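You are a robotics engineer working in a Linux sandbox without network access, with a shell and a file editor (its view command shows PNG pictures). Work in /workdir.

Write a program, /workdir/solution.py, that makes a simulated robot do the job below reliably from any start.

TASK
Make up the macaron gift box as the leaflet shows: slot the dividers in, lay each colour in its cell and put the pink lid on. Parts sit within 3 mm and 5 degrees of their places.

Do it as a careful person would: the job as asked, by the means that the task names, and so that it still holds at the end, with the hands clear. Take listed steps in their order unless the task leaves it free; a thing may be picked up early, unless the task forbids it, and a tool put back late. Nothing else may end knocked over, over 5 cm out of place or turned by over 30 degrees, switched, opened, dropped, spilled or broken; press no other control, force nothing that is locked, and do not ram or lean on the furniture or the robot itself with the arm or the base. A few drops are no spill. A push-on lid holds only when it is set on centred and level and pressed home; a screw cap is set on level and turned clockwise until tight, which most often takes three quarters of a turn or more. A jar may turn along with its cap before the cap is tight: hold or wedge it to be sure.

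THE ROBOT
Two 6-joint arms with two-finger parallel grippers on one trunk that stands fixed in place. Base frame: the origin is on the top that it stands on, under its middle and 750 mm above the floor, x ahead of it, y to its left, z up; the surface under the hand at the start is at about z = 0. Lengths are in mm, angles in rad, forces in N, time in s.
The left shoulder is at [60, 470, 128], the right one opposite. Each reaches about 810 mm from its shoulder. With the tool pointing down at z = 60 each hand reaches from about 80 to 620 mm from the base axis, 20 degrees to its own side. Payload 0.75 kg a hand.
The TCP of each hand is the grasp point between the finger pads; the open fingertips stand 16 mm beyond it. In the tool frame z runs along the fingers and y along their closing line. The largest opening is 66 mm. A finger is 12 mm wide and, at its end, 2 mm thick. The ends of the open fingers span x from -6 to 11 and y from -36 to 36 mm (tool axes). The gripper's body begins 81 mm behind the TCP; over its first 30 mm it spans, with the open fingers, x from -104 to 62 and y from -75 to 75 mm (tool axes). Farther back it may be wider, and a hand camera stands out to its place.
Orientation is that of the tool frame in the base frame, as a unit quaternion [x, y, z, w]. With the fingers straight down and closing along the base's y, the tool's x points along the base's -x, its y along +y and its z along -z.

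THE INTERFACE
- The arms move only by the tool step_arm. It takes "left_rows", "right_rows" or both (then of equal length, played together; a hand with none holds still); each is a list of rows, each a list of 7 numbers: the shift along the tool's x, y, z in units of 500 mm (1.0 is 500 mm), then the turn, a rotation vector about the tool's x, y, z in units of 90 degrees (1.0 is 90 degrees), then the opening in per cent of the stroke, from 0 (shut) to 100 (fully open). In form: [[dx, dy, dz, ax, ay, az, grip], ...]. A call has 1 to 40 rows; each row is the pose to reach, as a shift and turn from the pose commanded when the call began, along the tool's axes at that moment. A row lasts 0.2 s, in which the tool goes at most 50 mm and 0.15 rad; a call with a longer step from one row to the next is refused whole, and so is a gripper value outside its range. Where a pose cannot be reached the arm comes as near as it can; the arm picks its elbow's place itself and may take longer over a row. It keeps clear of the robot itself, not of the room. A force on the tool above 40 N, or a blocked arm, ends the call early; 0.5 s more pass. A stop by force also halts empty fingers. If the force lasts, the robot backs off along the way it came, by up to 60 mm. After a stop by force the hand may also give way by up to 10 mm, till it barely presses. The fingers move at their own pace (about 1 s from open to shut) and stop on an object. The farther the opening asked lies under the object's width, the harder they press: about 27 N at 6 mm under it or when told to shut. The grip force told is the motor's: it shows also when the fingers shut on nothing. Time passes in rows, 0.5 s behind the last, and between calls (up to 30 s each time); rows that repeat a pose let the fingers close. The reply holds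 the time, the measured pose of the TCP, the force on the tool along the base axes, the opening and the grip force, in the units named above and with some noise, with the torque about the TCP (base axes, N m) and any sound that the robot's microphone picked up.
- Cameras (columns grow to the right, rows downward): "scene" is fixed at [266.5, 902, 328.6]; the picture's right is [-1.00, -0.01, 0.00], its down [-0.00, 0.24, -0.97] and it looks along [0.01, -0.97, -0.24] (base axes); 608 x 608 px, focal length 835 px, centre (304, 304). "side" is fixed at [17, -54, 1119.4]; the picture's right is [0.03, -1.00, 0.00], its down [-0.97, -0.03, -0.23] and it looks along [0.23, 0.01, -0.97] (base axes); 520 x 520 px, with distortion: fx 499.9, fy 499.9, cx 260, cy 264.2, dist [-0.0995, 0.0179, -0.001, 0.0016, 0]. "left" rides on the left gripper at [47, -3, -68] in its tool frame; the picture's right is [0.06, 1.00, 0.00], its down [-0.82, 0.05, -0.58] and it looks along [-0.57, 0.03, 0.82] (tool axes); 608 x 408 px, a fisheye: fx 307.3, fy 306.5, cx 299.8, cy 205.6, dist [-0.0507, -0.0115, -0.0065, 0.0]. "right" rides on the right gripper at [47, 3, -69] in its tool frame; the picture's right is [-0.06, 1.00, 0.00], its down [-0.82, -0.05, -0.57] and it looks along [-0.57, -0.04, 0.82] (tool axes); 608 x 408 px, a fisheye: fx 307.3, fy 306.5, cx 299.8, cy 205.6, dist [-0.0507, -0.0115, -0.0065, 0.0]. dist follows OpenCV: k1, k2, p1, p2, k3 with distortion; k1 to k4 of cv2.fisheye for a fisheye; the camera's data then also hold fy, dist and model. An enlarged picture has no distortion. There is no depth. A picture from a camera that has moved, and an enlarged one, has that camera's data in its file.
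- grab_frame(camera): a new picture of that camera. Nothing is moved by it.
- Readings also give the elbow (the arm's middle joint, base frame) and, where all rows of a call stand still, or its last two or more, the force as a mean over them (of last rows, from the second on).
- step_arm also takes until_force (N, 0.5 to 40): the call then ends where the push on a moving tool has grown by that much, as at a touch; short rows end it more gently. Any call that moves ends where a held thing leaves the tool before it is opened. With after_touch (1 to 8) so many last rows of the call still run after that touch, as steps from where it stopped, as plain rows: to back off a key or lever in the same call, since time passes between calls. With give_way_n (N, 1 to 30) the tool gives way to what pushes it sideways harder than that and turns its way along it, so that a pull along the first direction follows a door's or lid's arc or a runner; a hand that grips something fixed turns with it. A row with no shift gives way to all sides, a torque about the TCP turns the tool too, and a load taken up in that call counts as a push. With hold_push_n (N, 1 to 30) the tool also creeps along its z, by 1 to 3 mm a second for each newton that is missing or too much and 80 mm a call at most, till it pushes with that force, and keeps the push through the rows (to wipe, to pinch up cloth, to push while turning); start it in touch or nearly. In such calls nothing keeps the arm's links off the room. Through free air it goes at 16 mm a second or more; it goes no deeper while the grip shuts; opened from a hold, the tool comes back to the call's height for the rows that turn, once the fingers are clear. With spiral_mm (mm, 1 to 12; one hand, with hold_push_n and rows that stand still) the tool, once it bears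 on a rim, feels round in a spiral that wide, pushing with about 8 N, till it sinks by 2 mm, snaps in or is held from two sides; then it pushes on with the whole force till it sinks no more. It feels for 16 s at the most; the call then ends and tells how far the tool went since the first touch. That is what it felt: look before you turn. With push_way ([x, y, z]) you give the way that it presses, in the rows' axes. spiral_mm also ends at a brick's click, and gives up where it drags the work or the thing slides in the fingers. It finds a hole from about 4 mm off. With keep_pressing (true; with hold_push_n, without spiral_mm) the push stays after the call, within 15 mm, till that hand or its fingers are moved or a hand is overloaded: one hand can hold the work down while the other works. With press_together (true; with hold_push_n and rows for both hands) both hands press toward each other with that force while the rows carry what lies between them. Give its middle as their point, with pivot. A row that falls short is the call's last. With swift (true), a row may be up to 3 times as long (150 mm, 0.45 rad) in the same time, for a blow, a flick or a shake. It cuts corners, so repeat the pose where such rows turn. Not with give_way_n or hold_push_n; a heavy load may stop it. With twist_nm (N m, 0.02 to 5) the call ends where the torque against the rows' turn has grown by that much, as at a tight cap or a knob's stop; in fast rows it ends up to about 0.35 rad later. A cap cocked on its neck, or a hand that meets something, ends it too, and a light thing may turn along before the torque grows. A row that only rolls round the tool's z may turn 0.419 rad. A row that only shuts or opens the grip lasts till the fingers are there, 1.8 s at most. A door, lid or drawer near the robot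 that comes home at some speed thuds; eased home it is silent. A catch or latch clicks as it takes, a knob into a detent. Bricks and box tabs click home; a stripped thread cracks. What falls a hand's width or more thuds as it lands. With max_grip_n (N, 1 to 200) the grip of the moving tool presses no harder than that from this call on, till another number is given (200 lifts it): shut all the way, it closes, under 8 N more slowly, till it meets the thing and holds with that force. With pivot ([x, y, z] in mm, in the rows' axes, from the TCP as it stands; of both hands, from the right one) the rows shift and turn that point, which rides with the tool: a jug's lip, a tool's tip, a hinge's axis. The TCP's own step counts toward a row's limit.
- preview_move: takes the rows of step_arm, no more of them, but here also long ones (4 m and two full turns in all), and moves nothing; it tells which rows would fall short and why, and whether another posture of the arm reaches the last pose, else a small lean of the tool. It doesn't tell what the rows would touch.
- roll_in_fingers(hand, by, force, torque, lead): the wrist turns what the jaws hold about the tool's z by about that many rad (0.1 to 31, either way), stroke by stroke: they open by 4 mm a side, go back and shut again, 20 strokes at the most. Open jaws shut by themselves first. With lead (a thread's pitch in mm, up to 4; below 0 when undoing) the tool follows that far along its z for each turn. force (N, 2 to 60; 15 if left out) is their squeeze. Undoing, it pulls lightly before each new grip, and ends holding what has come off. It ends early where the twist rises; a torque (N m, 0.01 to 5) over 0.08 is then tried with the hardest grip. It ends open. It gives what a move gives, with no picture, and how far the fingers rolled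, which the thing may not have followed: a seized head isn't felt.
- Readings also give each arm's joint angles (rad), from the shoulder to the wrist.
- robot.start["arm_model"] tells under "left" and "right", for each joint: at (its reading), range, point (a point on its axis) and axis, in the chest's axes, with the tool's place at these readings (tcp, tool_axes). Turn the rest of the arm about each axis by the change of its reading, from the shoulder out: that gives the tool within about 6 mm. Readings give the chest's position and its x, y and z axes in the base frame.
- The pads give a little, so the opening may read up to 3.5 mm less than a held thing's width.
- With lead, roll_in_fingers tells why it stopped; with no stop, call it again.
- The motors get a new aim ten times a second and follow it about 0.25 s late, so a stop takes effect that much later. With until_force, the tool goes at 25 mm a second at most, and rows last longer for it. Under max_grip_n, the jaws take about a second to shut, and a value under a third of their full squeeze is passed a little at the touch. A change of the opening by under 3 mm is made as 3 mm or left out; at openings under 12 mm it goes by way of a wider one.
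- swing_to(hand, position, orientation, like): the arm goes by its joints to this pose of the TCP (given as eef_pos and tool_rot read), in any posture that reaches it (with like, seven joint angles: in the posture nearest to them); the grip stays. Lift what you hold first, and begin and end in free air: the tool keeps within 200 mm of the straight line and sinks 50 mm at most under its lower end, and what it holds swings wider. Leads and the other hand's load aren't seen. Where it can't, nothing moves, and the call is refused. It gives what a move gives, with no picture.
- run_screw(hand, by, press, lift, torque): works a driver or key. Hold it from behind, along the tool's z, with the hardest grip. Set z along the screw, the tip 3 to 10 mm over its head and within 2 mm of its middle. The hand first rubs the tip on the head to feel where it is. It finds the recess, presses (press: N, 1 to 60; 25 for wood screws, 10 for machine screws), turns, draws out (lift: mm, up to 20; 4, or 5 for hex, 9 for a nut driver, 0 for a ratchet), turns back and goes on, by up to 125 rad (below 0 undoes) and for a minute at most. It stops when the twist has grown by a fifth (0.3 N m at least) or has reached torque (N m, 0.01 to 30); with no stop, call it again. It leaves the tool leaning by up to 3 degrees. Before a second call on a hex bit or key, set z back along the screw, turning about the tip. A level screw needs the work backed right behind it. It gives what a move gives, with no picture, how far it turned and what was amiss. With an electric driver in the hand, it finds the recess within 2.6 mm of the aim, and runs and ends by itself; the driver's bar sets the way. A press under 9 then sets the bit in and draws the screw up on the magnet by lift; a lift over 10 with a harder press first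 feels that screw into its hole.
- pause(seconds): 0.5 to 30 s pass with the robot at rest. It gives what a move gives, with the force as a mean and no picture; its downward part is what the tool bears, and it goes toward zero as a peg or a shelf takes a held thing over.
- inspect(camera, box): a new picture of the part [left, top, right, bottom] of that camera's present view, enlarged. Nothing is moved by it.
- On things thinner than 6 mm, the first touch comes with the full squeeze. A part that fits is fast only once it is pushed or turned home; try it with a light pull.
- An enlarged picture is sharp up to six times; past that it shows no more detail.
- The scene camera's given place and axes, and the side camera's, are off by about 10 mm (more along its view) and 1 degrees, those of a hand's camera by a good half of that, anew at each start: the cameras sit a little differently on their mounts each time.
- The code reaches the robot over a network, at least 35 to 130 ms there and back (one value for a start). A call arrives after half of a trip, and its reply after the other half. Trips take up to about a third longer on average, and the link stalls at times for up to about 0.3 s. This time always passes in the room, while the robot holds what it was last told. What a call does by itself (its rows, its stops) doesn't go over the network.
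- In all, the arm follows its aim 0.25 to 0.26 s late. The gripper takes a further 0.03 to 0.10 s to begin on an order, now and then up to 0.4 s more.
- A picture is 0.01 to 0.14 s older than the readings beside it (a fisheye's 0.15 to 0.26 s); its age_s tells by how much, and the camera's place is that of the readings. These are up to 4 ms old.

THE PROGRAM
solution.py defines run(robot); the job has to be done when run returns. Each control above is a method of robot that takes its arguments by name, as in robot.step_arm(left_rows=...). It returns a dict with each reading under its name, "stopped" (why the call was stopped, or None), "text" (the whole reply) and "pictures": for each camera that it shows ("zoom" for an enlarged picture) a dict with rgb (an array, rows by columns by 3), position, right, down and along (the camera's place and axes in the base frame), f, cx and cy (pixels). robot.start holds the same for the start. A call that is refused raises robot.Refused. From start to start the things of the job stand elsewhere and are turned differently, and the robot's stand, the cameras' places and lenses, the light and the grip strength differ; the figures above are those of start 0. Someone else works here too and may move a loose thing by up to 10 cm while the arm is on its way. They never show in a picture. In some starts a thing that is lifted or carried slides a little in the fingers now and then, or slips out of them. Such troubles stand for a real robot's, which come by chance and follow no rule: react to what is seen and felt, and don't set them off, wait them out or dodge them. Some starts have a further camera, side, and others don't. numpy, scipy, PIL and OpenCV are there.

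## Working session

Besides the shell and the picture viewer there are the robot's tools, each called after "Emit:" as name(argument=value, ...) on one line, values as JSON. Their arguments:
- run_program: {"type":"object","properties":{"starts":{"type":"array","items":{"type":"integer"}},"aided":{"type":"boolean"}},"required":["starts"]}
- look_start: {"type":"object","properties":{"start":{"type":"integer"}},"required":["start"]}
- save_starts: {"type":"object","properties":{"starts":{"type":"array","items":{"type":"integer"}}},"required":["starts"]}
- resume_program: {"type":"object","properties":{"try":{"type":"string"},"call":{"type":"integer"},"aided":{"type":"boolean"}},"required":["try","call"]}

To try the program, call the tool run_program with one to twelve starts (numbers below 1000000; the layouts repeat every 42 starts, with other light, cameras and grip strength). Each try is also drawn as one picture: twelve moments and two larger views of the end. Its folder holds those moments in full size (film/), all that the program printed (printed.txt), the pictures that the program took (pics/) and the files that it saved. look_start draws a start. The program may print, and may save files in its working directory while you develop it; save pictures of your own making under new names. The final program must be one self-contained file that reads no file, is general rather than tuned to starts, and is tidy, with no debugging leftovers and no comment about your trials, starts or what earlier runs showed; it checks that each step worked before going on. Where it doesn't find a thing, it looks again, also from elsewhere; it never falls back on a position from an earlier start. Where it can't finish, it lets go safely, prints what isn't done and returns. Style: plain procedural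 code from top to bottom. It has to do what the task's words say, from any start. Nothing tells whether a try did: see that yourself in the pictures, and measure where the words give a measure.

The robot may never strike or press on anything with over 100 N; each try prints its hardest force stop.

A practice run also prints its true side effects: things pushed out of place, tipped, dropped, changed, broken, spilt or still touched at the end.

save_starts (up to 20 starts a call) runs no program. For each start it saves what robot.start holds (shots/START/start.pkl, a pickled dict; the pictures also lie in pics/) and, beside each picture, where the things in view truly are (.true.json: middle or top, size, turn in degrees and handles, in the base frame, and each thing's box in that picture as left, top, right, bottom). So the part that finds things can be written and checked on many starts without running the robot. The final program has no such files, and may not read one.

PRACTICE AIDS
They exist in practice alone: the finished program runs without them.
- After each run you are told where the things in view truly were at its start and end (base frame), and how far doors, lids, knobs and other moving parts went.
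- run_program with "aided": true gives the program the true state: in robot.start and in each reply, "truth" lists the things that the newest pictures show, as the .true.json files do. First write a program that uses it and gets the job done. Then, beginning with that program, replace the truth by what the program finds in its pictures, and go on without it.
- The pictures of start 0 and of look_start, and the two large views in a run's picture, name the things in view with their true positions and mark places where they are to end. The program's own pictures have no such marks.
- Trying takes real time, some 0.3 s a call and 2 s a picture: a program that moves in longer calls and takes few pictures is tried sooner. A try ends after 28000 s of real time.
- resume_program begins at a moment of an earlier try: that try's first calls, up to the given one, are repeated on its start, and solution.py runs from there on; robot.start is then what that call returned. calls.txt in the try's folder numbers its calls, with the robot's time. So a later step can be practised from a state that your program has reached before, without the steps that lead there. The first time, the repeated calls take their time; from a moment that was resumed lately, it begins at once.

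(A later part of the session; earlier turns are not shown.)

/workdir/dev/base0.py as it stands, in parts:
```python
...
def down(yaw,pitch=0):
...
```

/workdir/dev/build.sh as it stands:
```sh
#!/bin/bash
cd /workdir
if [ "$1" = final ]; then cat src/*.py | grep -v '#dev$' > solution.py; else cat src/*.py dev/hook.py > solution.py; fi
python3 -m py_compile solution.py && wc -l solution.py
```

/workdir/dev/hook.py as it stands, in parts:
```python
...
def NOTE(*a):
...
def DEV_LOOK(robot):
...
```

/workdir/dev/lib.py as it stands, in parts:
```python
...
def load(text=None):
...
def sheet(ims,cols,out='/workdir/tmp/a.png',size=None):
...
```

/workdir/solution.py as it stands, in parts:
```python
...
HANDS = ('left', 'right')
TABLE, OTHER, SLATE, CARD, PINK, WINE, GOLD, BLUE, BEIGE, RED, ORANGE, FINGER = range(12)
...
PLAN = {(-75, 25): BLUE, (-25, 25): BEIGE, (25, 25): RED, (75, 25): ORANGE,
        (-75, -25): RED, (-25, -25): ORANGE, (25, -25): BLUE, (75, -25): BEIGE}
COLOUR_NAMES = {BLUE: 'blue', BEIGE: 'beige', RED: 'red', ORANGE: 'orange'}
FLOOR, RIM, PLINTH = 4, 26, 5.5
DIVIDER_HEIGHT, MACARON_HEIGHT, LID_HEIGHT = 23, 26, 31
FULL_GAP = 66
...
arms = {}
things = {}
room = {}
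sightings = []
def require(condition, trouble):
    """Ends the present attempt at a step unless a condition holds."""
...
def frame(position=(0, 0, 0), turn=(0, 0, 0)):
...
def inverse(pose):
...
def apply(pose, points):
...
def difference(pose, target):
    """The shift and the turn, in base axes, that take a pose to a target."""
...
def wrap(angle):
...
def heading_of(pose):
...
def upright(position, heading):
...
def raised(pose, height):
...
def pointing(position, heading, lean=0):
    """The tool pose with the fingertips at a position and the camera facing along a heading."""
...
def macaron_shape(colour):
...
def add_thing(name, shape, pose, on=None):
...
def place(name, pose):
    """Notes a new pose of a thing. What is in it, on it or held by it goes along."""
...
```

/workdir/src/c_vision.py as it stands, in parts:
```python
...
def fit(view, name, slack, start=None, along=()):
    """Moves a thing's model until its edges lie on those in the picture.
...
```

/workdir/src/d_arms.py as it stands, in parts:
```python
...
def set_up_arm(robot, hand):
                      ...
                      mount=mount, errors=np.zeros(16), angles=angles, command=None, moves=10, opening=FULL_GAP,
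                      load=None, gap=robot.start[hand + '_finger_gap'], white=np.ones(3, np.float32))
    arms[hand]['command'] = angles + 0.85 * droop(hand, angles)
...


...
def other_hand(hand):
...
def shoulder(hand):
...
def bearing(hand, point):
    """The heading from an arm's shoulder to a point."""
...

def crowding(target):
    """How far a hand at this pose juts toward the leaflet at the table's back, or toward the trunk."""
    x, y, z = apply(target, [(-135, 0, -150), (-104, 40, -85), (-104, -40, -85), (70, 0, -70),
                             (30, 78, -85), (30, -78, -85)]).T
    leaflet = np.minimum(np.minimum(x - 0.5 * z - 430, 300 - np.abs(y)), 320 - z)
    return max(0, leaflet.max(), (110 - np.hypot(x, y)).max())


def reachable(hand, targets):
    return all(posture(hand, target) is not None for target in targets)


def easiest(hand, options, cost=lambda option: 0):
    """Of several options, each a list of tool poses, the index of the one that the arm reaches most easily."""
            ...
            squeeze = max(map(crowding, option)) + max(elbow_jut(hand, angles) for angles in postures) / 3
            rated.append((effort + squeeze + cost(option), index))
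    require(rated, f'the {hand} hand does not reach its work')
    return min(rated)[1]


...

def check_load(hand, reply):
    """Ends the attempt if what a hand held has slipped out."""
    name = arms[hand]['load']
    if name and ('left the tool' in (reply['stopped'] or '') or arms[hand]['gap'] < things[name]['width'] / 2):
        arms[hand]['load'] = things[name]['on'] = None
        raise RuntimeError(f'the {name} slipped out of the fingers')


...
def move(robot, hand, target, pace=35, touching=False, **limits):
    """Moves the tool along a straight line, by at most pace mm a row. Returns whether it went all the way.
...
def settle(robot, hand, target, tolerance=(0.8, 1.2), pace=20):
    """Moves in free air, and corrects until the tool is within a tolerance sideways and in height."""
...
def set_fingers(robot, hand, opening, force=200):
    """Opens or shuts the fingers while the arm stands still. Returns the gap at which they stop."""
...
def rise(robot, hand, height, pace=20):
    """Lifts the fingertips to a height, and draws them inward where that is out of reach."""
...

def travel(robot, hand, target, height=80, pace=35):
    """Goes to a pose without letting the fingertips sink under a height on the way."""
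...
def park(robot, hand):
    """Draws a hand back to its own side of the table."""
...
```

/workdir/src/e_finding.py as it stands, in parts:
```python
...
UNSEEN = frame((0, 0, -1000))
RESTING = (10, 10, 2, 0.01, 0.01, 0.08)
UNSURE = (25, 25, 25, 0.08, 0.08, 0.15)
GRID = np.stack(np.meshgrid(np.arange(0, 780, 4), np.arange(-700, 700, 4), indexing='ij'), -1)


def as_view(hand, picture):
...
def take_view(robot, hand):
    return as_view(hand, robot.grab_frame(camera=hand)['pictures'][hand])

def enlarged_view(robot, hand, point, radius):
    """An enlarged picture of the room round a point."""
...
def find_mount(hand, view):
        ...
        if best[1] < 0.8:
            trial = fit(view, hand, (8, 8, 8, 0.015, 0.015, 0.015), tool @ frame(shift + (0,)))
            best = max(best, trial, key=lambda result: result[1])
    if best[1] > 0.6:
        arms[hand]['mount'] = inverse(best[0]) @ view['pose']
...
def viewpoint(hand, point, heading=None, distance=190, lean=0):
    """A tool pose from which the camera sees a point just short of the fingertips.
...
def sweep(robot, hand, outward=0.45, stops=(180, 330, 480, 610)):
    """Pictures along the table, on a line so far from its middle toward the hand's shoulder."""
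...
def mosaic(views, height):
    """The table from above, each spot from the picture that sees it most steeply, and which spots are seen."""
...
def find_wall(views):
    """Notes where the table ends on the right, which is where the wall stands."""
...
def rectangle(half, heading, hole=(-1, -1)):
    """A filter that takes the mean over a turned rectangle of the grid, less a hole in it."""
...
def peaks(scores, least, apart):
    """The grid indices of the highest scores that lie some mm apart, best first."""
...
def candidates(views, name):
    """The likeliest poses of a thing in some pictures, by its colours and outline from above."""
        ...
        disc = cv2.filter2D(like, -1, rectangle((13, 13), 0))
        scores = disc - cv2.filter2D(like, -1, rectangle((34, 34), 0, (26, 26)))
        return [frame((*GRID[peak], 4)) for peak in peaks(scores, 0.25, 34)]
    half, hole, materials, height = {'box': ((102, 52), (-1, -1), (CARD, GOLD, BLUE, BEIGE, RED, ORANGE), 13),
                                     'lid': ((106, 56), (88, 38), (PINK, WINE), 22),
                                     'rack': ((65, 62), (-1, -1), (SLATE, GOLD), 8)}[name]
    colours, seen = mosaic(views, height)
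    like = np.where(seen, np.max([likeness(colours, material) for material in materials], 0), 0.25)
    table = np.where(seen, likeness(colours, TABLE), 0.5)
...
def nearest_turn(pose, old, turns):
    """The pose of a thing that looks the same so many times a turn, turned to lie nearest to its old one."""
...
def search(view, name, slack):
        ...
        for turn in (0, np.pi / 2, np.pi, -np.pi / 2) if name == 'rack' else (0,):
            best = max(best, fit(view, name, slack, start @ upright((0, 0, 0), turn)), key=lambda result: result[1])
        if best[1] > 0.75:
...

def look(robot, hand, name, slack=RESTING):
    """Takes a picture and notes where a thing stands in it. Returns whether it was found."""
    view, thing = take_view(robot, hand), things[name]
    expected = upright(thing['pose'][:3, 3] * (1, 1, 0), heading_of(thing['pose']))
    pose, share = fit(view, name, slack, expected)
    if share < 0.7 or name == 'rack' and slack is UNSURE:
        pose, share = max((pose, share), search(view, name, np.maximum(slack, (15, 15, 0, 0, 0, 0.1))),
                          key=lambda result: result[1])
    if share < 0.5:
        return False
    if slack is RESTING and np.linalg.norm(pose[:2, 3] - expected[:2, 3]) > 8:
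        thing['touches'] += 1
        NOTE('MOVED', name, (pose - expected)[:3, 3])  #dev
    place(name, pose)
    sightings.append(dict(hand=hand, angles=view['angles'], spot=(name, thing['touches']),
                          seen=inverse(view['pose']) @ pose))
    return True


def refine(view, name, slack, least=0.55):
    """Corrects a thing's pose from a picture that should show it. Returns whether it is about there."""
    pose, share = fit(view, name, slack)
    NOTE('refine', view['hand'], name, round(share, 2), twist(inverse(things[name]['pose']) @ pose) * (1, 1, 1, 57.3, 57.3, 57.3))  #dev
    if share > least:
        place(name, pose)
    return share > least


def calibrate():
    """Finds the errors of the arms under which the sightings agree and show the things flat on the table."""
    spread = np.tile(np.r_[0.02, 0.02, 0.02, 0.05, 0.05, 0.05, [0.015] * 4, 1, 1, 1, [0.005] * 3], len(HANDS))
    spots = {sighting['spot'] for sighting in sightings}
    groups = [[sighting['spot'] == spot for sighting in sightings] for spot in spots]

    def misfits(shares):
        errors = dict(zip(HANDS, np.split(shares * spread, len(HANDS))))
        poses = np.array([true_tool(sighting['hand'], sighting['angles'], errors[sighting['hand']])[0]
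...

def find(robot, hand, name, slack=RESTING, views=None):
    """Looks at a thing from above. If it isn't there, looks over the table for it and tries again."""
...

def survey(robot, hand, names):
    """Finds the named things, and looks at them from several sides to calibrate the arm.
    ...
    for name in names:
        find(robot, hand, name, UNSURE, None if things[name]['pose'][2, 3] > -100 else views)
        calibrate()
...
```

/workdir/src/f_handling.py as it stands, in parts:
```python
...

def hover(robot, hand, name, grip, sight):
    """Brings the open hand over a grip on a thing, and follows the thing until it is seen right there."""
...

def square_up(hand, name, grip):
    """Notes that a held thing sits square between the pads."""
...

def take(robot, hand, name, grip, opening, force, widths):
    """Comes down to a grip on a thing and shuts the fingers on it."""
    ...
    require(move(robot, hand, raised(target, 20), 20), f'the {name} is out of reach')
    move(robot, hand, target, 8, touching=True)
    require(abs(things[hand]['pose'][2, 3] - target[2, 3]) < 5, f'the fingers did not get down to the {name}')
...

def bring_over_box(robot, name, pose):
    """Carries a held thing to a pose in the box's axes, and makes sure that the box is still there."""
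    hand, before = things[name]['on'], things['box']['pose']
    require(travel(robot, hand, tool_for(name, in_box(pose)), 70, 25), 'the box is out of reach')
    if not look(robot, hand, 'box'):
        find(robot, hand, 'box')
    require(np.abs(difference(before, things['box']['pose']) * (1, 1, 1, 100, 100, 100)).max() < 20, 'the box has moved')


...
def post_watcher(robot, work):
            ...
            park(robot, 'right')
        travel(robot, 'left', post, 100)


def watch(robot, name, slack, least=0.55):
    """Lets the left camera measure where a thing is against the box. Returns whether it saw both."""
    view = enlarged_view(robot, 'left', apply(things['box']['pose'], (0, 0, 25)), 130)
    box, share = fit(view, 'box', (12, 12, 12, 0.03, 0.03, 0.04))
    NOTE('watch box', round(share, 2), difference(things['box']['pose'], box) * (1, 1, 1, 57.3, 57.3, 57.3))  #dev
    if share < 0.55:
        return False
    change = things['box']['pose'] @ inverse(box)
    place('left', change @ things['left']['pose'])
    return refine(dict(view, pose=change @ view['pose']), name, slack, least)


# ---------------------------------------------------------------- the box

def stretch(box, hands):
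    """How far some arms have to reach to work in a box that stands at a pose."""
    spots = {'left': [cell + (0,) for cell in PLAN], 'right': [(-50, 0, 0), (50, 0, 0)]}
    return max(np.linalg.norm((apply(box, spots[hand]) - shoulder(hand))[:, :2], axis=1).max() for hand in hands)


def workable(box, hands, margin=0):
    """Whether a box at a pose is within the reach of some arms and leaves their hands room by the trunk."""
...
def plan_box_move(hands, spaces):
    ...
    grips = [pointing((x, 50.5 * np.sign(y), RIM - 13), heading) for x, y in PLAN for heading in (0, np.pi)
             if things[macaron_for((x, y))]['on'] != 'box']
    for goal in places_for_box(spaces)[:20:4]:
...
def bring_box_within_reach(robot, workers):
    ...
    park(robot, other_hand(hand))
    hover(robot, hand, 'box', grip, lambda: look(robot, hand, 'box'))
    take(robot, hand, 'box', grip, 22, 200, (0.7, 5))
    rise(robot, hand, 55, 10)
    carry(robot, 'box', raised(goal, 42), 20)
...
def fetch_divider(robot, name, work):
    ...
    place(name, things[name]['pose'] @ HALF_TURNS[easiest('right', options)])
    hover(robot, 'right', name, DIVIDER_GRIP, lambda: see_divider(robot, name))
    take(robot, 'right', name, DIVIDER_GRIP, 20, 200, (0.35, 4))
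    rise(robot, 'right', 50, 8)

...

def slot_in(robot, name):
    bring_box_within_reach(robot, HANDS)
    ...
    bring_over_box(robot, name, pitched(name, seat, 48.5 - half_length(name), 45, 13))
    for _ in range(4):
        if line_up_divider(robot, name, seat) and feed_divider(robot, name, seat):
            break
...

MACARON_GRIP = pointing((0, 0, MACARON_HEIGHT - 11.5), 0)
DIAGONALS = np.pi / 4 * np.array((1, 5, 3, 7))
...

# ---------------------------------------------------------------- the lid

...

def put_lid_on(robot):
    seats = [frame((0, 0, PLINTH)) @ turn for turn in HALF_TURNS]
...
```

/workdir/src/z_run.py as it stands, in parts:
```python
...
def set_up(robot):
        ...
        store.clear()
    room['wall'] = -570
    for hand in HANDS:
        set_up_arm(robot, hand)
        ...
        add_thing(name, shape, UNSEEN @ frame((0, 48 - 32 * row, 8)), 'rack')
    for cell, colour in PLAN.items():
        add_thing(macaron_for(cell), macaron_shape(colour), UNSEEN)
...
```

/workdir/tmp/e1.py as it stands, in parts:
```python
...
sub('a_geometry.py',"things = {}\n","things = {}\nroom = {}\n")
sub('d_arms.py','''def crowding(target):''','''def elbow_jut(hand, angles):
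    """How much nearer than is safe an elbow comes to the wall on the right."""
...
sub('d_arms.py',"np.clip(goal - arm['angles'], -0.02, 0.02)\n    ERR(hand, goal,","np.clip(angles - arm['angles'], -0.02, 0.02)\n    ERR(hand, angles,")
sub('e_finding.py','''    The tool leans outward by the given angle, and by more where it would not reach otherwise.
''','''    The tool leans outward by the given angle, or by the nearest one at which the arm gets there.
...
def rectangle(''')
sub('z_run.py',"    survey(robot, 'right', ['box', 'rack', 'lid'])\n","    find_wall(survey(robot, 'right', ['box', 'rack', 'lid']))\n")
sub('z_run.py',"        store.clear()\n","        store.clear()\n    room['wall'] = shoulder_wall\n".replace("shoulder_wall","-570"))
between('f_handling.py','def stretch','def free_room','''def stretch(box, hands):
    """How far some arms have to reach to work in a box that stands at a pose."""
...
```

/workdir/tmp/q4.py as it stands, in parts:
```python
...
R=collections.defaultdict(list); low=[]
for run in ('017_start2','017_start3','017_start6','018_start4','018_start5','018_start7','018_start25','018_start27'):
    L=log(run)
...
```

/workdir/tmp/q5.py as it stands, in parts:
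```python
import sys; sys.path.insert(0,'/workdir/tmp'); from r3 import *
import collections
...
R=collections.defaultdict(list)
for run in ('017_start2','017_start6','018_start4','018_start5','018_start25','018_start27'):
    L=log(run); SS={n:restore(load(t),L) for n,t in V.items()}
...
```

```bash
cd /workdir && python3 - <<'E'
import sys; sys.path.insert(0,'tmp'); from ed import *

# ---- arms
sub('d_arms.py',"load=None, gap=robot.start[hand + '_finger_gap'], white=np.ones(3, np.float32))",
 "load=None, gap=robot.start[hand + '_finger_gap'], white=np.ones(3, np.float32), balks=[])")
between('d_arms.py','def crowding(target):','def reachable(','''def crowding(target):
    """How far a hand at this pose juts toward the leaflet at the table's back, the trunk or an arm's foot."""
    corners = apply(target, [(30, 78, -85), (30, -78, -85), (-30, 78, -85), (-30, -78, -85),
                             (-135, 0, -150), (-104, 40, -85), (-104, -40, -85), (70, 0, -70)])
    x, y, z = corners.T
    leaflet = np.minimum(np.minimum(x - 0.5 * z - 430, 300 - np.abs(y)), 320 - z)
    feet = min(np.linalg.norm((corners[:4] - shoulder(hand))[:, :2], axis=1).min() for hand in HANDS)
    return max(0, leaflet.max(), (110 - np.hypot(x, y)).max(), 110 - feet)


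''')
sub('d_arms.py',"""            rated.append((effort + squeeze + cost(option), index))
""","""            balks = sum(np.linalg.norm(difference(pose, target) * (1, 1, 0, 100, 100, 100)) < 30
                        for pose in arms[hand]['balks'] for target in option)
            rated.append((effort + squeeze + 30 * balks + cost(option), index))
""")
sub('d_arms.py',"""        check_load(hand, reply)
        if cut_short:
            return False
""","""        check_load(hand, reply)
        if cut_short:
            arm['balks'].append(things[hand]['pose'])
            return False
""")

# ---- finding
sub('e_finding.py',"""        scores = disc - cv2.filter2D(like, -1, rectangle((34, 34), 0, (26, 26)))
        return [frame((*GRID[peak], 4)) for peak in peaks(scores, 0.25, 34)]
""","""        scores = disc - cv2.filter2D(like, -1, rectangle((34, 34), 0, (26, 26)))
        scores[np.linalg.norm(GRID - shoulder('left')[:2], axis=2) > 600] = 0
        for twin in things:
            if twin != name and twin[:-1] == name[:-1]:
                scores[np.linalg.norm(GRID - things[twin]['pose'][:2, 3], axis=2) < 28] = 0
        return [frame((*GRID[peak], FLOOR)) for peak in peaks(scores, 0.25, 34)[:3]]
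""")
between('e_finding.py','def look(robot','def refine(','''def look(robot, hand, name, slack=RESTING):
    """Takes a picture and notes where a thing stands in it. Returns whether it was found."""
    view, thing = take_view(robot, hand), things[name]
    if 'macaron' in name:
        return recognise_macaron(view, name)
    expected = thing['pose'] if slack is ASKEW else upright(thing['pose'][:3, 3] * (1, 1, 0), heading_of(thing['pose']))
    pose, share = fit(view, name, slack, expected)
    if share < 0.7 or name == 'rack' and slack is UNSURE:
        pose, share = max((pose, share), search(view, name, np.maximum(slack, (15, 15, 0, 0, 0, 0.1))),
                          key=lambda result: result[1])
    if share < 0.5:
        return False
    if slack is RESTING and np.linalg.norm(pose[:2, 3] - expected[:2, 3]) > 8:
        thing['touches'] += 1
        NOTE('MOVED', name, (pose - expected)[:3, 3], round(share, 2))  #dev
    place(name, pose)
    sightings.append(dict(hand=hand, angles=view['angles'], spot=(name, thing['touches']),
                          seen=inverse(view['pose']) @ pose))
    return True


def recognise_macaron(view, name):
    """Notes where a macaron lies in a picture: as expected, elsewhere, or on top of other things."""
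    old = things[name]['pose']
    pose, share = fit(view, name, (8, 8, 2) + LEVEL, upright(old[:3, 3], heading_of(old)))
    for spot in candidates([view], name)[:2] if share < 0.7 else ():
        for height in (0, 12, 24):
            start = upright(raised(spot, height)[:3, 3], heading_of(old))
            pose, share = max((pose, share + 0.05), fit(view, name, (8, 8, 3) + LEVEL, start), key=lambda result: result[1])
    NOTE('recognise', name, round(share, 2), pose[:3, 3], (pose - old)[:3, 3])  #dev
    if share > 0.45:
        place(name, pose)
    return share > 0.45


''')
sub('e_finding.py',"max((pose, share + 0.05), fit(view, name, (8, 8, 3) + LEVEL, start), key=lambda result: result[1])","best_fit((pose, share), fit(view, name, (8, 8, 3) + LEVEL, start))")
sub('e_finding.py',"""        pose, share = max((pose, share), search(view, name, np.maximum(slack, (15, 15, 0, 0, 0, 0.1))),
                          key=lambda result: result[1])
""","""        pose, share = best_fit((pose, share), search(view, name, np.maximum(slack, (15, 15, 0, 0, 0, 0.1))))
""")
sub('e_finding.py',"best = max(best, fit(view, name, slack, start @ upright((0, 0, 0), turn)), key=lambda result: result[1])","best = best_fit(best, fit(view, name, slack, start @ upright((0, 0, 0), turn)))")
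sub('e_finding.py',"""            trial = fit(view, hand, (8, 8, 8, 0.015, 0.015, 0.015), tool @ frame(shift + (0,)))
            best = max(best, trial, key=lambda result: result[1])
""","""            best = best_fit(best, fit(view, hand, (8, 8, 8, 0.015, 0.015, 0.015), tool @ frame(shift + (0,))))
""")
open('src/c_vision.py','a').write('''

def best_fit(*results):
    return max(results, key=lambda result: result[1])
''')
sub('e_finding.py',"UNSURE = (25, 25, 25, 0.08, 0.08, 0.15)\n","UNSURE = (25, 25, 25, 0.08, 0.08, 0.15)\nASKEW = (15, 15, 15, 0.15, 0.15, 0.15)\nLEVEL = (0.001, 0.001, 0.001)\n")
between('e_finding.py','def find(robot','def survey(','''def is_unseen(name):
    return things[name]['pose'][2, 3] < -100


def look_from_above(robot, hand, name, slack, pose, turn):
    """Looks for a thing at a pose, with the camera across it and then turned by an angle."""
    place(name, nearest_turn(pose, things[name]['pose'], 2))
    outward = bearing(hand, pose[:3, 3])
    across = 0 if 'macaron' in name else wrap(2 * (heading_of(pose) - outward) + np.pi) / 2
    travel(robot, hand, viewpoint(hand, pose[:3, 3] * (1, 1, 0), outward + across + turn))
    return look(robot, hand, name, slack)


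def find(robot, hand, name, slack=RESTING, views=None):
    """Looks at a thing from above. If it isn't there, looks over the table for it and tries again."""
    park(robot, other_hand(hand))
    last = things[name]['pose']
    spots = candidates(views, name) if views else [] if is_unseen(name) else [last]
    for turn in (0, 0.8):
        if any(look_from_above(robot, hand, name, slack, pose, turn) for pose in spots):
            return
        if not turn:
            spots = candidates(sweep(robot, hand) + sweep(robot, hand, 0, (200, 400)), name)
    place(name, last)
    raise RuntimeError(f'the {name} is not to be seen')


''')
sub('e_finding.py',"None if things[name]['pose'][2, 3] > -100 else views)","views if is_unseen(name) else None)")

# ---- handling
between('f_handling.py','def hover(','def square_up(','''def has_stayed(name, pose, slack):
    """Whether a thing is still at a pose, give or take so many mm or hundredths of a rad."""
    return np.abs(difference(pose, things[name]['pose']) * (1, 1, 1, 100, 100, 100)).max() < slack


''')
between('f_handling.py','def take(','    move(robot, hand, target, 8, touching=True)','''def take(robot, hand, name, grip, sight, opening, force, widths):
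    """Comes down to a grip on a thing, looks at it twice on the way, and shuts the fingers on it."""
    thing = things[name]
    for height, gap, way, slack in ((55, FULL_GAP, travel, 25), (20, opening, move, 8)):
        arms[hand]['opening'], before = gap, thing['pose']
        require(way(robot, hand, raised(before @ grip, height)), f'the {name} is out of reach')
        require(sight() and has_stayed(name, before, slack), f'the {name} is no longer where it was')
    target = thing['pose'] @ grip
''')
sub('d_arms.py','def travel(robot, hand, target, height=80, pace=35):','def travel(robot, hand, target, height=75, pace=35):')
sub('f_handling.py',"""    require(travel(robot, hand, tool_for(name, in_box(pose)), 70, 25), 'the box is out of reach')
    if not look(robot, hand, 'box'):
        find(robot, hand, 'box')
    require(np.abs(difference(before, things['box']['pose']) * (1, 1, 1, 100, 100, 100)).max() < 20, 'the box has moved')
""","""    require(travel(robot, hand, tool_for(name, in_box(pose)), 70, 25), 'the box is out of reach')
    require(look(robot, hand, 'box') and has_stayed('box', before, 20), 'the box has moved')
""")
sub('f_handling.py','''def bring_over_box(''','''def put_back(robot, hand):
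    """Sets what a hand holds down where it took it."""
    name = arms[hand]['load']
    travel(robot, hand, raised(things[name]['taken_at'], 30))
    move(robot, hand, things[name]['taken_at'], 6, touching=True)
    let_go(robot, name, arms[hand]['gap'] + 12)


def bring_over_box(''')
sub('f_handling.py',"""        travel(robot, 'left', post, 100)
""","""        travel(robot, 'left', post, 100)
    room['post'] = None
""")
between('f_handling.py','def watch(','# ---------------------------------------------------------------- the box','''def watch(robot, name, slack, least=0.55):
    """Lets the left camera measure where a thing is against the box. Returns whether it saw both.

    The box tells where that camera truly is, which is kept for its next pictures from the same post.
    """
    unsure = (12, 12, 12, 0.03, 0.03, 0.04)
    if room['post'] is not None:
        place('left', room['post'])
        unsure = (5, 5, 1, 0.005, 0.005, 0.03)
    view = enlarged_view(robot, 'left', apply(things['box']['pose'], (0, 0, 25)), 130)
    box, share = fit(view, 'box', unsure, along=[name])
    NOTE('watch box', round(share, 2), difference(things['box']['pose'], box) * (1, 1, 1, 57.3, 57.3, 57.3))  #dev
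    if share < 0.55:
        return False
    change = things['box']['pose'] @ inverse(box)
    room['post'] = change @ things['left']['pose']
    place('left', room['post'])
    return refine(dict(view, pose=change @ view['pose']), name, slack, least)


''')
sub('f_handling.py',"""             if things[macaron_for((x, y))]['on'] != 'box']""","""             if (x, y) not in map(cell_round, MACARONS)]""")
sub('f_handling.py',"""    hover(robot, hand, 'box', grip, lambda: look(robot, hand, 'box'))
    take(robot, hand, 'box', grip, 22, 200, (0.7, 5))
""","""    take(robot, hand, 'box', grip, lambda: look(robot, hand, 'box'), 22, 200, (0.7, 5))
""")
sub('f_handling.py',"""    hover(robot, 'right', name, DIVIDER_GRIP, lambda: see_divider(robot, name))
    take(robot, 'right', name, DIVIDER_GRIP, 20, 200, (0.35, 4))
""","""    take(robot, 'right', name, DIVIDER_GRIP, lambda: see_divider(robot, name), 20, 200, (0.35, 4))
""")
between('f_handling.py','def slot_in(','    for _ in range(4):\n        if line_up','''def slot_in(robot, anew, name):
    if anew:
        find(robot, 'right', 'box')
    bring_box_within_reach(robot, HANDS)
    if anew and things[name]['on'] == 'rack':
        find(robot, 'right', 'rack')
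    seats = [SEATS[name] @ turn for turn in HALF_TURNS]
    ways = [[pitched(name, seat, 48.5 - half_length(name), 45, 13), pitched(name, seat, 2.3, 20, 13)] for seat in seats]
    choice = easiest('right', [[in_box(pose) @ DIVIDER_GRIP for pose in way] for way in ways])
    seat, (over, near) = seats[choice], ways[choice]
    post_watcher(robot, in_box(near) @ DIVIDER_GRIP)
    if things[name]['on'] != 'right':
        fetch_divider(robot, name, in_box(over) @ DIVIDER_GRIP)
    bring_over_box(robot, name, over)
''')
between('f_handling.py','MACARON_GRIP = ','# ---------------------------------------------------------------- the lid','''MACARONS = {f'{COLOUR_NAMES[colour]} macaron {1 + (cell[1] < 0)}': cell for cell, colour in PLAN.items()}
MACARON_GRIP = pointing((0, 0, MACARON_HEIGHT - 11.5), 0)
DIAGONALS = np.pi / 4 * np.array((1, 5, 3, 7))


def off_centre(name, cell):
    """How far a macaron is from the middle of a cell's floor."""
    return against_box(name)[:3, 3] - (cell + (FLOOR,))


def cell_round(name):
    """The cell in which a macaron lies, if any."""
    return next((cell for cell in PLAN if np.linalg.norm(off_centre(name, cell)) < 12), None)


def finger_room(name, tool):
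    """How near the fingers come to the box and the other macarons when they stand open round one."""
    tips = apply(tool, [(3, -31, 16), (3, 31, 16)])
    others = [thing['pose'][:2, 3] for other, thing in things.items() if 'macaron' in other and other != name]
    outside = np.abs(apply(inverse(things['box']['pose']), tips)[:, :2]) - (102, 52)
    return min(np.linalg.norm(tips[:, None, :2] - others, axis=2).min() - 20, outside.max(1).min())


def measure_macaron(robot, name, slack):
    """Measures a macaron and the box in one picture. Returns whether both are about where expected."""
    view = take_view(robot, 'left')
    return refine(view, 'box', (4, 4, 2, 0.005, 0.005, 0.02)) and refine(view, name, slack + LEVEL, 0.3)


def nudge_macaron(robot, name, cell):
    """Shuts the fingers loosely on a macaron along a diagonal of its cell, which slides it to the middle."""
    headings = DIAGONALS[2:] if np.prod(off_centre(name, cell)[:2]) > 0 else DIAGONALS[:2]
    grips = [pointing(cell + (RIM - 1.5,), heading) for heading in headings]
    grip = grips[easiest('left', [[raised(in_box(grip), 20)] for grip in grips])]
    arms['left']['opening'] = 50
    travel(robot, 'left', raised(in_box(grip), 15))
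    for _ in range(2):
        require(measure_macaron(robot, name, (3, 3, 0.3)), f'the {name} is no longer where it was')
        settle(robot, 'left', in_box(grip), (0.7, 1.2), 5)
    set_fingers(robot, 'left', 40.5, 3)
    set_fingers(robot, 'left', 46)
    lift_off(robot, 'left')
    place(name, in_box(frame(cell + (FLOOR,))))


def centre_macaron(robot, name, cell):
    """Sees to it that a macaron lies flat in the middle of a cell."""
    for _ in range(4):
        require(measure_macaron(robot, name, (3, 3, 0.3)), f'the {name} is not to be seen in its cell')
        NOTE('lies', cell, off_centre(name, cell))  #dev
        if np.linalg.norm(off_centre(name, cell)) < 1.8:
            return
        nudge_macaron(robot, name, cell)
    raise RuntimeError(f'the {name} is not in the middle of its cell')


def fetch_macaron(robot, name, work):
    """Takes a macaron with the fingers clear of its neighbours, or in two corners if it fell into a cell."""
    cell, headings, opening = cell_round(name), np.arange(24) * np.pi / 12, 56
    if cell:
        centre_macaron(robot, name, cell)
        headings, opening = heading_of(things['box']['pose']) + DIAGONALS, 46
    poses = [upright(things[name]['pose'][:3, 3], heading) for heading in headings]
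    options = [[raised(pose @ MACARON_GRIP, 55), work] for pose in poses]
    place(name, poses[easiest('left', options, lambda option: 2 * np.clip(14 - finger_room(name, option[0]), 0, 20))])
    take(robot, 'left', name, MACARON_GRIP, lambda: look(robot, 'left', name), opening, 3, (36, 43))
    rise(robot, 'left', 62, 10)


def lower_macaron(robot, name, seat):
    """Lowers a macaron into its cell, with the fingers in two of the corners."""
    cell = MACARONS[name]
    bring_over_box(robot, name, raised(seat, 75))
    move(robot, 'left', tool_for(name, raised(in_box(seat), 33)), 15)
    require(measure_macaron(robot, name, (5, 0.5, 5)), f'the {name} is not to be seen over its cell')
    carry(robot, name, raised(in_box(seat), 12))
    for _ in range(3):
        settle(robot, 'left', tool_for(name, raised(in_box(seat), 1.5)), (0.8, 1.2), 5)
        require(measure_macaron(robot, name, (2, 0.5, 2)), f'the {name} is not to be seen in its cell')
        NOTE('release', off_centre(name, cell))  #dev
        if np.linalg.norm(off_centre(name, cell)[:2]) < 1.2 and off_centre(name, cell)[2] < 3.5:
            break
    require(off_centre(name, cell)[2] < 6, f'the {name} did not go into its cell')
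    let_go(robot, name, 44)
    place(name, in_box(seat))


def lay_macaron(robot, anew, name):
    """Lays a macaron in its cell or, if it lies there already, makes sure that it does so well."""
    cell = MACARONS[name]
    park(robot, 'right')
    if anew:
        find(robot, 'left', 'box')
    if (anew or is_unseen(name)) and things[name]['on'] != 'left':
        things[name]['on'] = None
        find(robot, 'left', name)
    bring_box_within_reach(robot, ['left'])
    seats = [upright(cell + (FLOOR,), heading) for heading in DIAGONALS]
    works = [[raised(in_box(seat) @ MACARON_GRIP, 66)] for seat in seats]
    choice = easiest('left', works)
    if things[name]['on'] == 'left':
        lower_macaron(robot, name, seats[choice])
    elif cell_round(name) != cell:
        fetch_macaron(robot, name, works[choice][0])
        lower_macaron(robot, name, seats[choice])
    else:
        travel(robot, 'left', works[choice][0])
    things[name]['on'] = 'box'
    centre_macaron(robot, name, cell)


''')
between('f_handling.py','def put_lid_on(',None,'''def lid_sits(robot, seat):
    """Whether the left camera sees the lid all the way down on the box."""
    seen = watch(robot, 'lid', LID_SLACK)
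    NOTE('lid', np.array(lid_offsets(seat)))  #dev
    return seen and lid_offsets(seat)[0] < 6 and lid_offsets(seat)[1] < 3


def fetch_lid(robot, work, slack):
    options = [[raised(things['lid']['pose'] @ turn @ LID_GRIP, 55), work] for turn in HALF_TURNS]
    place('lid', things['lid']['pose'] @ HALF_TURNS[easiest('right', options)])
    take(robot, 'right', 'lid', LID_GRIP, lambda: look(robot, 'right', 'lid', slack), 40, 200, (8, 25))
    rise(robot, 'right', 85, 10)


def put_lid_on(robot, anew):
    if anew and things['lid']['on'] != 'right':
        find(robot, 'right', 'lid', UNSURE)
    covered = things['lid']['on'] != 'right' and np.linalg.norm(against_box('lid')[:2, 3]) < 105
    if anew and not covered:
        find(robot, 'left', 'box')
    seats = [frame((0, 0, PLINTH)) @ turn for turn in HALF_TURNS]
    works = [[raised(in_box(seat) @ LID_GRIP, 45)] for seat in seats]
    choice = easiest('right', works)
    seat, work = seats[choice], works[choice][0]
    post_watcher(robot, work)
    if covered and lid_sits(robot, nearest_turn(seat, against_box('lid'), 2)):
        return
    if things['lid']['on'] != 'right':
        fetch_lid(robot, work, ASKEW if anew else RESTING)
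    require(travel(robot, 'right', tool_for('lid', raised(in_box(seat), 42)), 80, 25), 'the box is out of reach')
    for _ in range(4):
        require(watch(robot, 'lid', LID_SLACK), 'the lid and the box are not both to be seen')
        NOTE('lid', np.array(lid_offsets(seat)))  #dev
        if lid_offsets(seat)[0] < 1.6 and lid_offsets(seat)[1] < 34:
            break
        settle(robot, 'right', tool_for('lid', raised(in_box(seat), 29)), pace=10)
    for height in (12, -2, -10, 0):
        carry(robot, 'lid', raised(in_box(seat), height))
        watch(robot, 'lid', LID_SLACK)
        NOTE('lid', np.array(lid_offsets(seat)))  #dev
        require(lid_offsets(seat)[1] < max(height, 0) + 6, 'the lid caught on the rim')
    let_go(robot, 'lid', 34)
    require(lid_sits(robot, seat), 'the lid does not sit on the box')
''')

between('z_run.py',"    for cell, colour in PLAN.items():",None,'''    for name, cell in MACARONS.items():
        add_thing(name, macaron_shape(PLAN[cell]), UNSEEN)
    add_thing('black macaron', macaron_shape(FINGER), UNSEEN)


def look_round(robot, anew):
    """Calibrates both arms on the things, and notes where the macarons seem to be."""
    if anew:
        sightings.clear()
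    find_wall(survey(robot, 'right', ['box', 'rack', 'lid']))
    views = survey(robot, 'left', ['box'])
    for name in [name for name in things if 'macaron' in name]:
        place(name, (candidates(views, name) + [UNSEEN])[0])
        NOTE('spot', name, things[name]['pose'][:3, 3])  #dev


def withdraw(robot):
    """Lifts both hands off the work, and draws the empty ones back. A box in the hand is set down."""
    for hand in sorted(HANDS, key=lambda hand: things[hand]['pose'][2, 3]):
        if arms[hand]['load'] == 'box':
            put_back(robot, hand)
        if arms[hand]['load']:
            rise(robot, hand, 85, 10)
        else:
            lift_off(robot, hand)
            park(robot, hand)


def leave(robot, anew):
    """Puts back what the hands still hold, and takes them clear of the work."""
    withdraw(robot)
    for hand in HANDS:
        if arms[hand]['load']:
            put_back(robot, hand)
            park(robot, hand)


def attempt(robot, step, *arguments):
    """Does a step, and begins it anew with a fresh look where something goes wrong. Returns whether it is done."""
    for number in range(7):
        try:
            if number:
                withdraw(robot)
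            step(robot, number > 0, *arguments)
            return True
        except (RuntimeError, ValueError, robot.Refused) as trouble:
            print(f'Trouble: {trouble}.')
            NOTE('TROUBLE', trouble, '' if type(trouble) is RuntimeError else _tb.format_exc())  #dev
            if 'slipped' in str(trouble) and 'divider' in str(trouble): return DEV_LOOK(robot)  #dev
    return False


def run(robot):
    set_up(robot)
    steps = [('finding the things', look_round)]
    steps += [(f'the {name}', slot_in, name) for name in SEATS]
    steps += [(f'the {name}', lay_macaron, name) for name in MACARONS]
    steps += [(f'the last look at the {name}', lay_macaron, name) for name in MACARONS]
    steps += [('the lid', put_lid_on)]
    while steps and attempt(robot, *steps[0][1:]):
        steps.pop(0)
    attempt(robot, leave)
    print('Not done: ' + ', '.join(step[0] for step in steps) + '.' if steps else 'The gift box is made up.')
''')
sub('z_run.py',"    room['wall'] = -570\n","    room.update(wall=-570, post=None)\n")
E
dev/build.sh; grep -n "hover\|macaron_for\|spot_macaron\|see_macaron" src/*.py; python3 -m pyflakes solution.py 2>/dev/null | head
cat > tmp/q6.py <<'E'
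import sys; sys.path.insert(0,'/workdir/tmp'); from r3 import *
for run in ('017_start2','017_start3','017_start6','018_start4','018_start5','018_start7','018_start15','018_start25','018_start27'):
    L=log(run); S=restore(load(),L); S.NOTE=lambda *a:None
    ks=[i+1 for i,c in enumerate(L['calls']) if c[0]=='grab_frame' and c[1]['camera']=='left'][:4]
    views=[view_at(S,L,k) for k in ks]
    k=[int(n[1:n.index(']')]) for n in L['notes'] if 'spot' in n][0]+1
    old=L['calls'][k][3]; out=[]
    for name in [n for n in S.things if 'macaron' in n]:
        c=S.candidates(views,name); S.place(name,(c+[S.UNSEEN])[0])
        d=min(np.linalg.norm((S.things[name]['pose']-old[n][0])[:2,3]) for n in old if n[:-1]==name[:-1]) if 'black' not in name else None
        out.append((name[:3],len(c),round(d,1) if d is not None else [x[:2,3] for x in c]))
    print(run,out)
E
python3 tmp/q6.py | sed 's/np.float64//g'
```

```text
1599 solution.py
017_start2 [('blu', 2, (2.7)), ('bei', 3, (1.4)), ('red', 2, (2.0)), ('ora', 2, (2.6)), ('red', 1, (0.8)), ('ora', 1, (1.3)), ('blu', 1, (2.8)), ('bei', 3, (1.6)), ('bla', 3, [array([320., 364.]), array([324., 696.]), array([436., 568.])])]
017_start3 [('blu', 2, (2.5)), ('bei', 3, (1.1)), ('red', 2, (1.5)), ('ora', 2, (1.4)), ('red', 1, (1.2)), ('ora', 1, (0.9)), ('blu', 1, (1.9)), ('bei', 3, (1.4)), ('bla', 3, [array([412., 296.]), array([556., 692.]), array([108., 572.])])]
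017_start6 [('blu', 2, (3.5)), ('bei', 3, (3.1)), ('red', 2, (2.4)), ('ora', 2, (2.7)), ('red', 1, (2.6)), ('ora', 1, (0.7)), ('blu', 1, (1.6)), ('bei', 3, (0.8)), ('bla', 3, [array([316., 284.]), array([132., 564.]), array([564., 660.])])]
018_start4 [('blu', 2, (0.8)), ('bei', 3, (2.3)), ('red', 2, (2.7)), ('ora', 2, (0.8)), ('red', 1, (1.5)), ('ora', 1, (3.5)), ('blu', 1, (0.5)), ('bei', 3, (1.9)), ('bla', 3, [array([264., 288.]), array([508., 696.]), array([544., 608.])])]
018_start5 [('blu', 2, (1.9)), ('bei', 3, (3.1)), ('red', 2, (1.7)), ('ora', 2, (0.5)), ('red', 1, (1.9)), ('ora', 1, (2.3)), ('blu', 1, (164.1)), ('bei', 3, (3.2)), ('bla', 3, [array([372., 392.]), array([480., 696.]), array([516., 696.])])]
018_start7 [('blu', 2, (4.2)), ('bei', 3, (2.3)), ('red', 2, (2.3)), ('ora', 2, (1.9)), ('red', 1, (1.0)), ('ora', 1, (3.1)), ('blu', 1, (2.2)), ('bei', 3, (1.7)), ('bla', 3, [array([460., 236.]), array([624., 560.]), array([584., 560.])])]
018_start15 [('blu', 2, (1.7)), ('bei', 3, (2.2)), ('red', 2, (3.7)), ('ora', 2, (1.2)), ('red', 1, (2.1)), ('ora', 1, (1.2)), ('blu', 1, (0.1)), ('bei', 3, (1.3)), ('bla', 3, [array([444., 320.]), array([356., 560.]), array([400., 560.])])]
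018_start25 [('blu', 2, (3.2)), ('bei', 3, (3.0)), ('red', 2, (4.6)), ('ora', 2, (1.3)), ('red', 1, (1.1)), ('ora', 1, (0.6)), ('blu', 1, (1.6)), ('bei', 3, (3.3)), ('bla', 3, [array([408., 296.]), array([152., 568.]), array([188., 568.])])]
018_start27 [('blu', 2, (2.4)), ('bei', 3, (2.8)), ('red', 2, (1.6)), ('ora', 2, (1.3)), ('red', 1, (2.4)), ('ora', 1, (1.7)), ('blu', 1, (1.8)), ('bei', 3, (1.8)), ('bla', 3, [array([232., 292.]), array([232., 560.]), array([356., 560.])])]
```

```bash
cd /workdir && cat > tmp/q6.py <<'E'
import sys; sys.path.insert(0,'/workdir/tmp'); from r3 import *
ims=[]
for run in ('017_start2','017_start3','017_start6','018_start4','018_start5','018_start7','018_start15','018_start25','018_start27'):
    L=log(run); S=restore(load(),L); S.NOTE=lambda *a:None
    ks=[i+1 for i,c in enumerate(L['calls']) if c[0]=='grab_frame' and c[1]['camera']=='left'][:4]
    views=[view_at(S,L,k) for k in ks]
    pk=S.peaks; out=[]
    def peaks(sc,least,apart):
        r=pk(sc,least,apart); out.append(' '.join('%.2f@%d,%d'%(sc[p],*S.GRID[p]) if i>1 else '%.2f'%sc[p] for i,p in enumerate(r[:5]))); return r
    S.peaks=peaks
    for name in ('blue macaron 1','beige macaron 1','red macaron 1','orange macaron 1'): S.candidates(views,name)
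    print(run,' | '.join(out))
    c,seen=S.mosaic(views,19); ims.append(cv2.resize(np.clip(c*150*seen[...,None],0,255).astype(np.uint8)[::-1,::-1,::-1],None,fx=1.7,fy=1.7))
sheet(ims,3)
E
python3 tmp/q6.py
```

```text
017_start2 0.97 0.97 | 0.98 0.98 0.49@136,696 0.43@196,664 0.28@252,652 | 0.98 0.98 | 0.97 0.97
017_start3 0.99 0.99 | 0.99 0.99 0.28@264,696 0.27@208,696 | 0.97 0.97 | 1.00 0.98
017_start6 0.99 0.98 | 1.00 0.99 0.47@208,660 0.37@148,696 0.37@208,696 | 0.98 0.98 | 1.00 0.99
018_start4 1.00 0.99 | 1.00 0.99 0.50@152,696 0.34@212,696 0.33@512,116 | 0.97 0.97 | 1.00 0.99
018_start5 0.97 0.96 | 0.99 0.99 0.63@156,696 0.26@216,696 | 0.99 0.99 | 0.98 0.97
018_start7 0.98 0.98 | 0.99 0.98 0.47@204,672 0.47@144,696 0.30@260,636 | 0.98 0.98 | 0.99 0.99
018_start15 0.99 0.99 | 1.00 0.99 0.58@148,696 0.31@208,644 0.27@152,648 | 0.98 0.98 | 1.00 0.99
018_start25 0.98 0.98 | 0.98 0.98 0.43@196,664 0.40@140,696 0.28@252,648 | 0.98 0.98 | 0.99 0.96
018_start27 0.99 0.98 | 0.98 0.98 0.34@164,680 0.31@492,120 | 0.98 0.97 | 0.98 0.97
```

View /workdir/tmp/a.png

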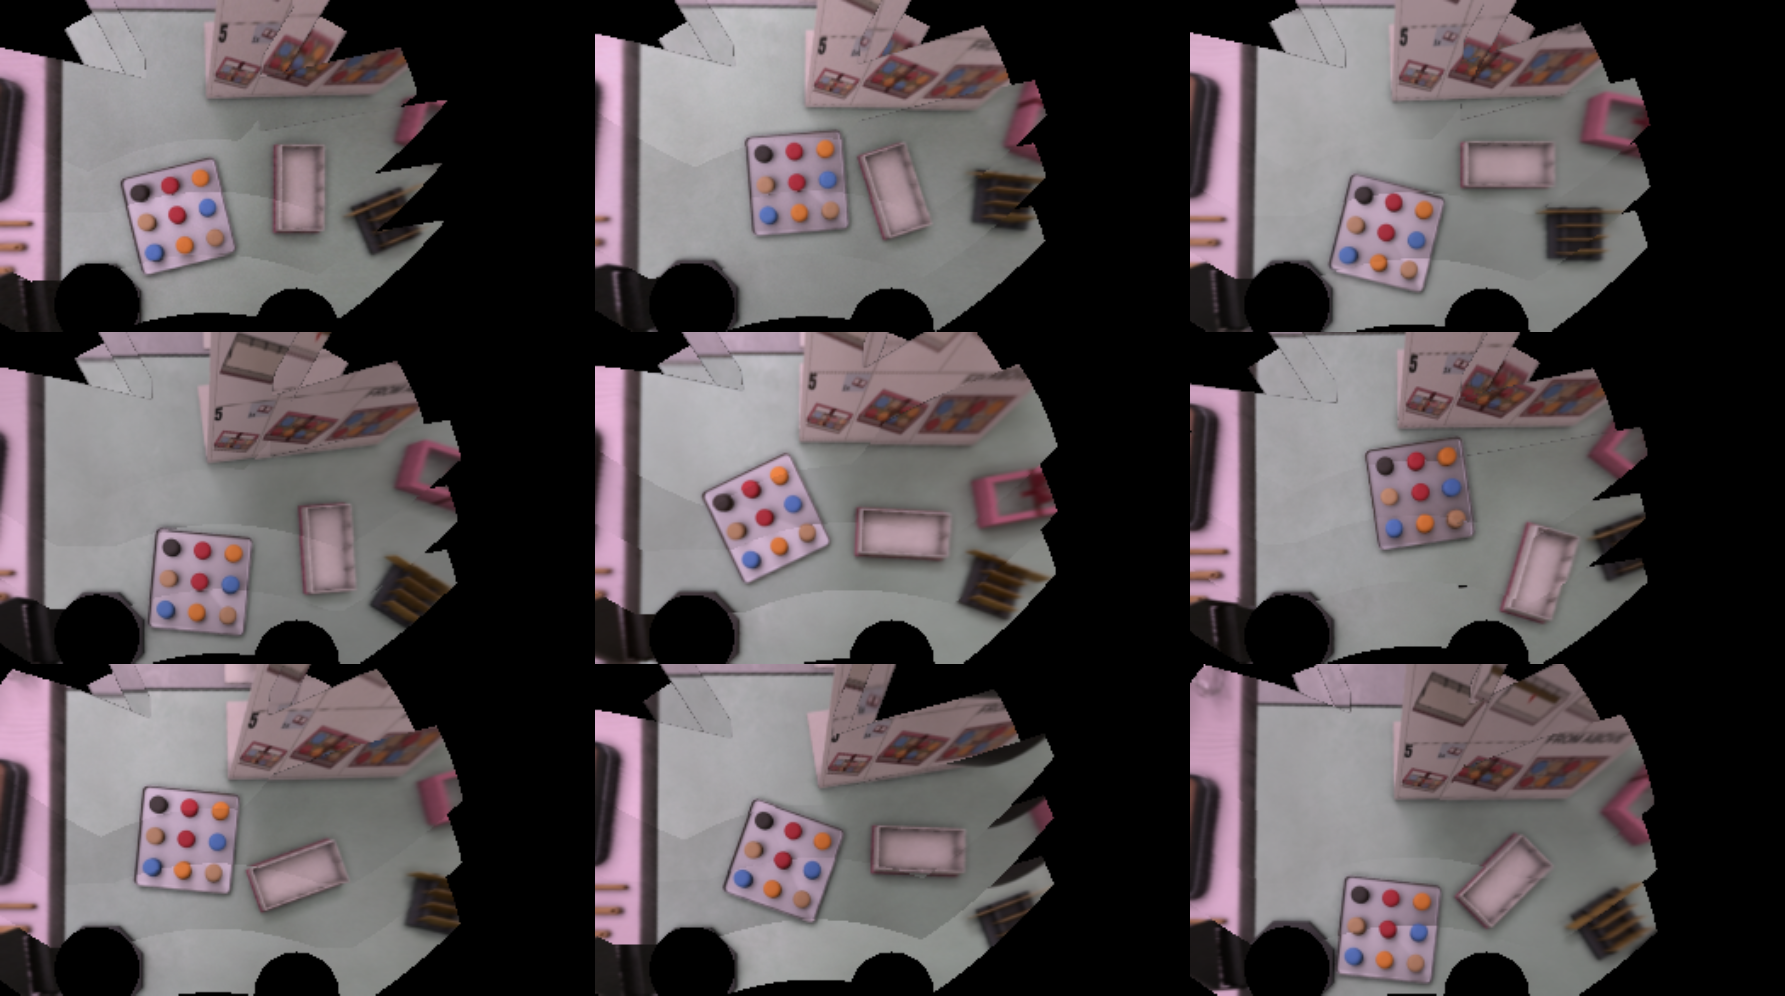

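```bash
cd /workdir && python3 - <<'E'
import sys; sys.path.insert(0,'tmp'); from ed import *
sub('e_finding.py',"scores[np.linalg.norm(GRID - shoulder('left')[:2], axis=2) > 600] = 0","scores[(np.linalg.norm(GRID - shoulder('left')[:2], axis=2) > 600) | (GRID[..., 1] > 535)] = 0")
sub('e_finding.py',"peaks(scores, 0.25, 34)[:3]]","peaks(scores, 0.4, 34)[:3]]")
sub('e_finding.py',"np.arange(0, 780, 4)","np.arange(-100, 780, 4)")
sub('e_finding.py',"spots = candidates(sweep(robot, hand) + sweep(robot, hand, 0, (200, 400)), name)","views = sweep(robot, hand, 0.45, (40, 180, 330, 480, 610)) + sweep(robot, hand, 0, (400, 200))\n            spots = candidates(views, name)")
E
dev/build.sh; python3 tmp/q6.py
```

```text
1600 solution.py
017_start2 0.97 0.97 | 0.98 0.98 | 0.98 0.98 | 0.97 0.97
017_start3 0.99 0.99 | 0.99 0.99 | 0.97 0.97 | 1.00 0.98
017_start6 0.99 0.98 | 1.00 0.99 | 0.98 0.98 | 1.00 0.99
018_start4 1.00 0.99 | 1.00 0.99 | 0.97 0.97 | 1.00 0.99
018_start5 0.97 0.96 | 0.99 0.99 | 0.99 0.99 | 0.98 0.97
018_start7 0.98 0.98 | 0.99 0.98 | 0.98 0.98 | 0.99 0.99
018_start15 0.99 0.99 | 1.00 0.99 | 0.98 0.98 | 1.00 0.99
018_start25 0.98 0.98 | 0.98 0.98 | 0.98 0.98 | 0.99 0.96
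018_start27 0.99 0.98 | 0.98 0.98 | 0.98 0.97 | 0.98 0.97
```

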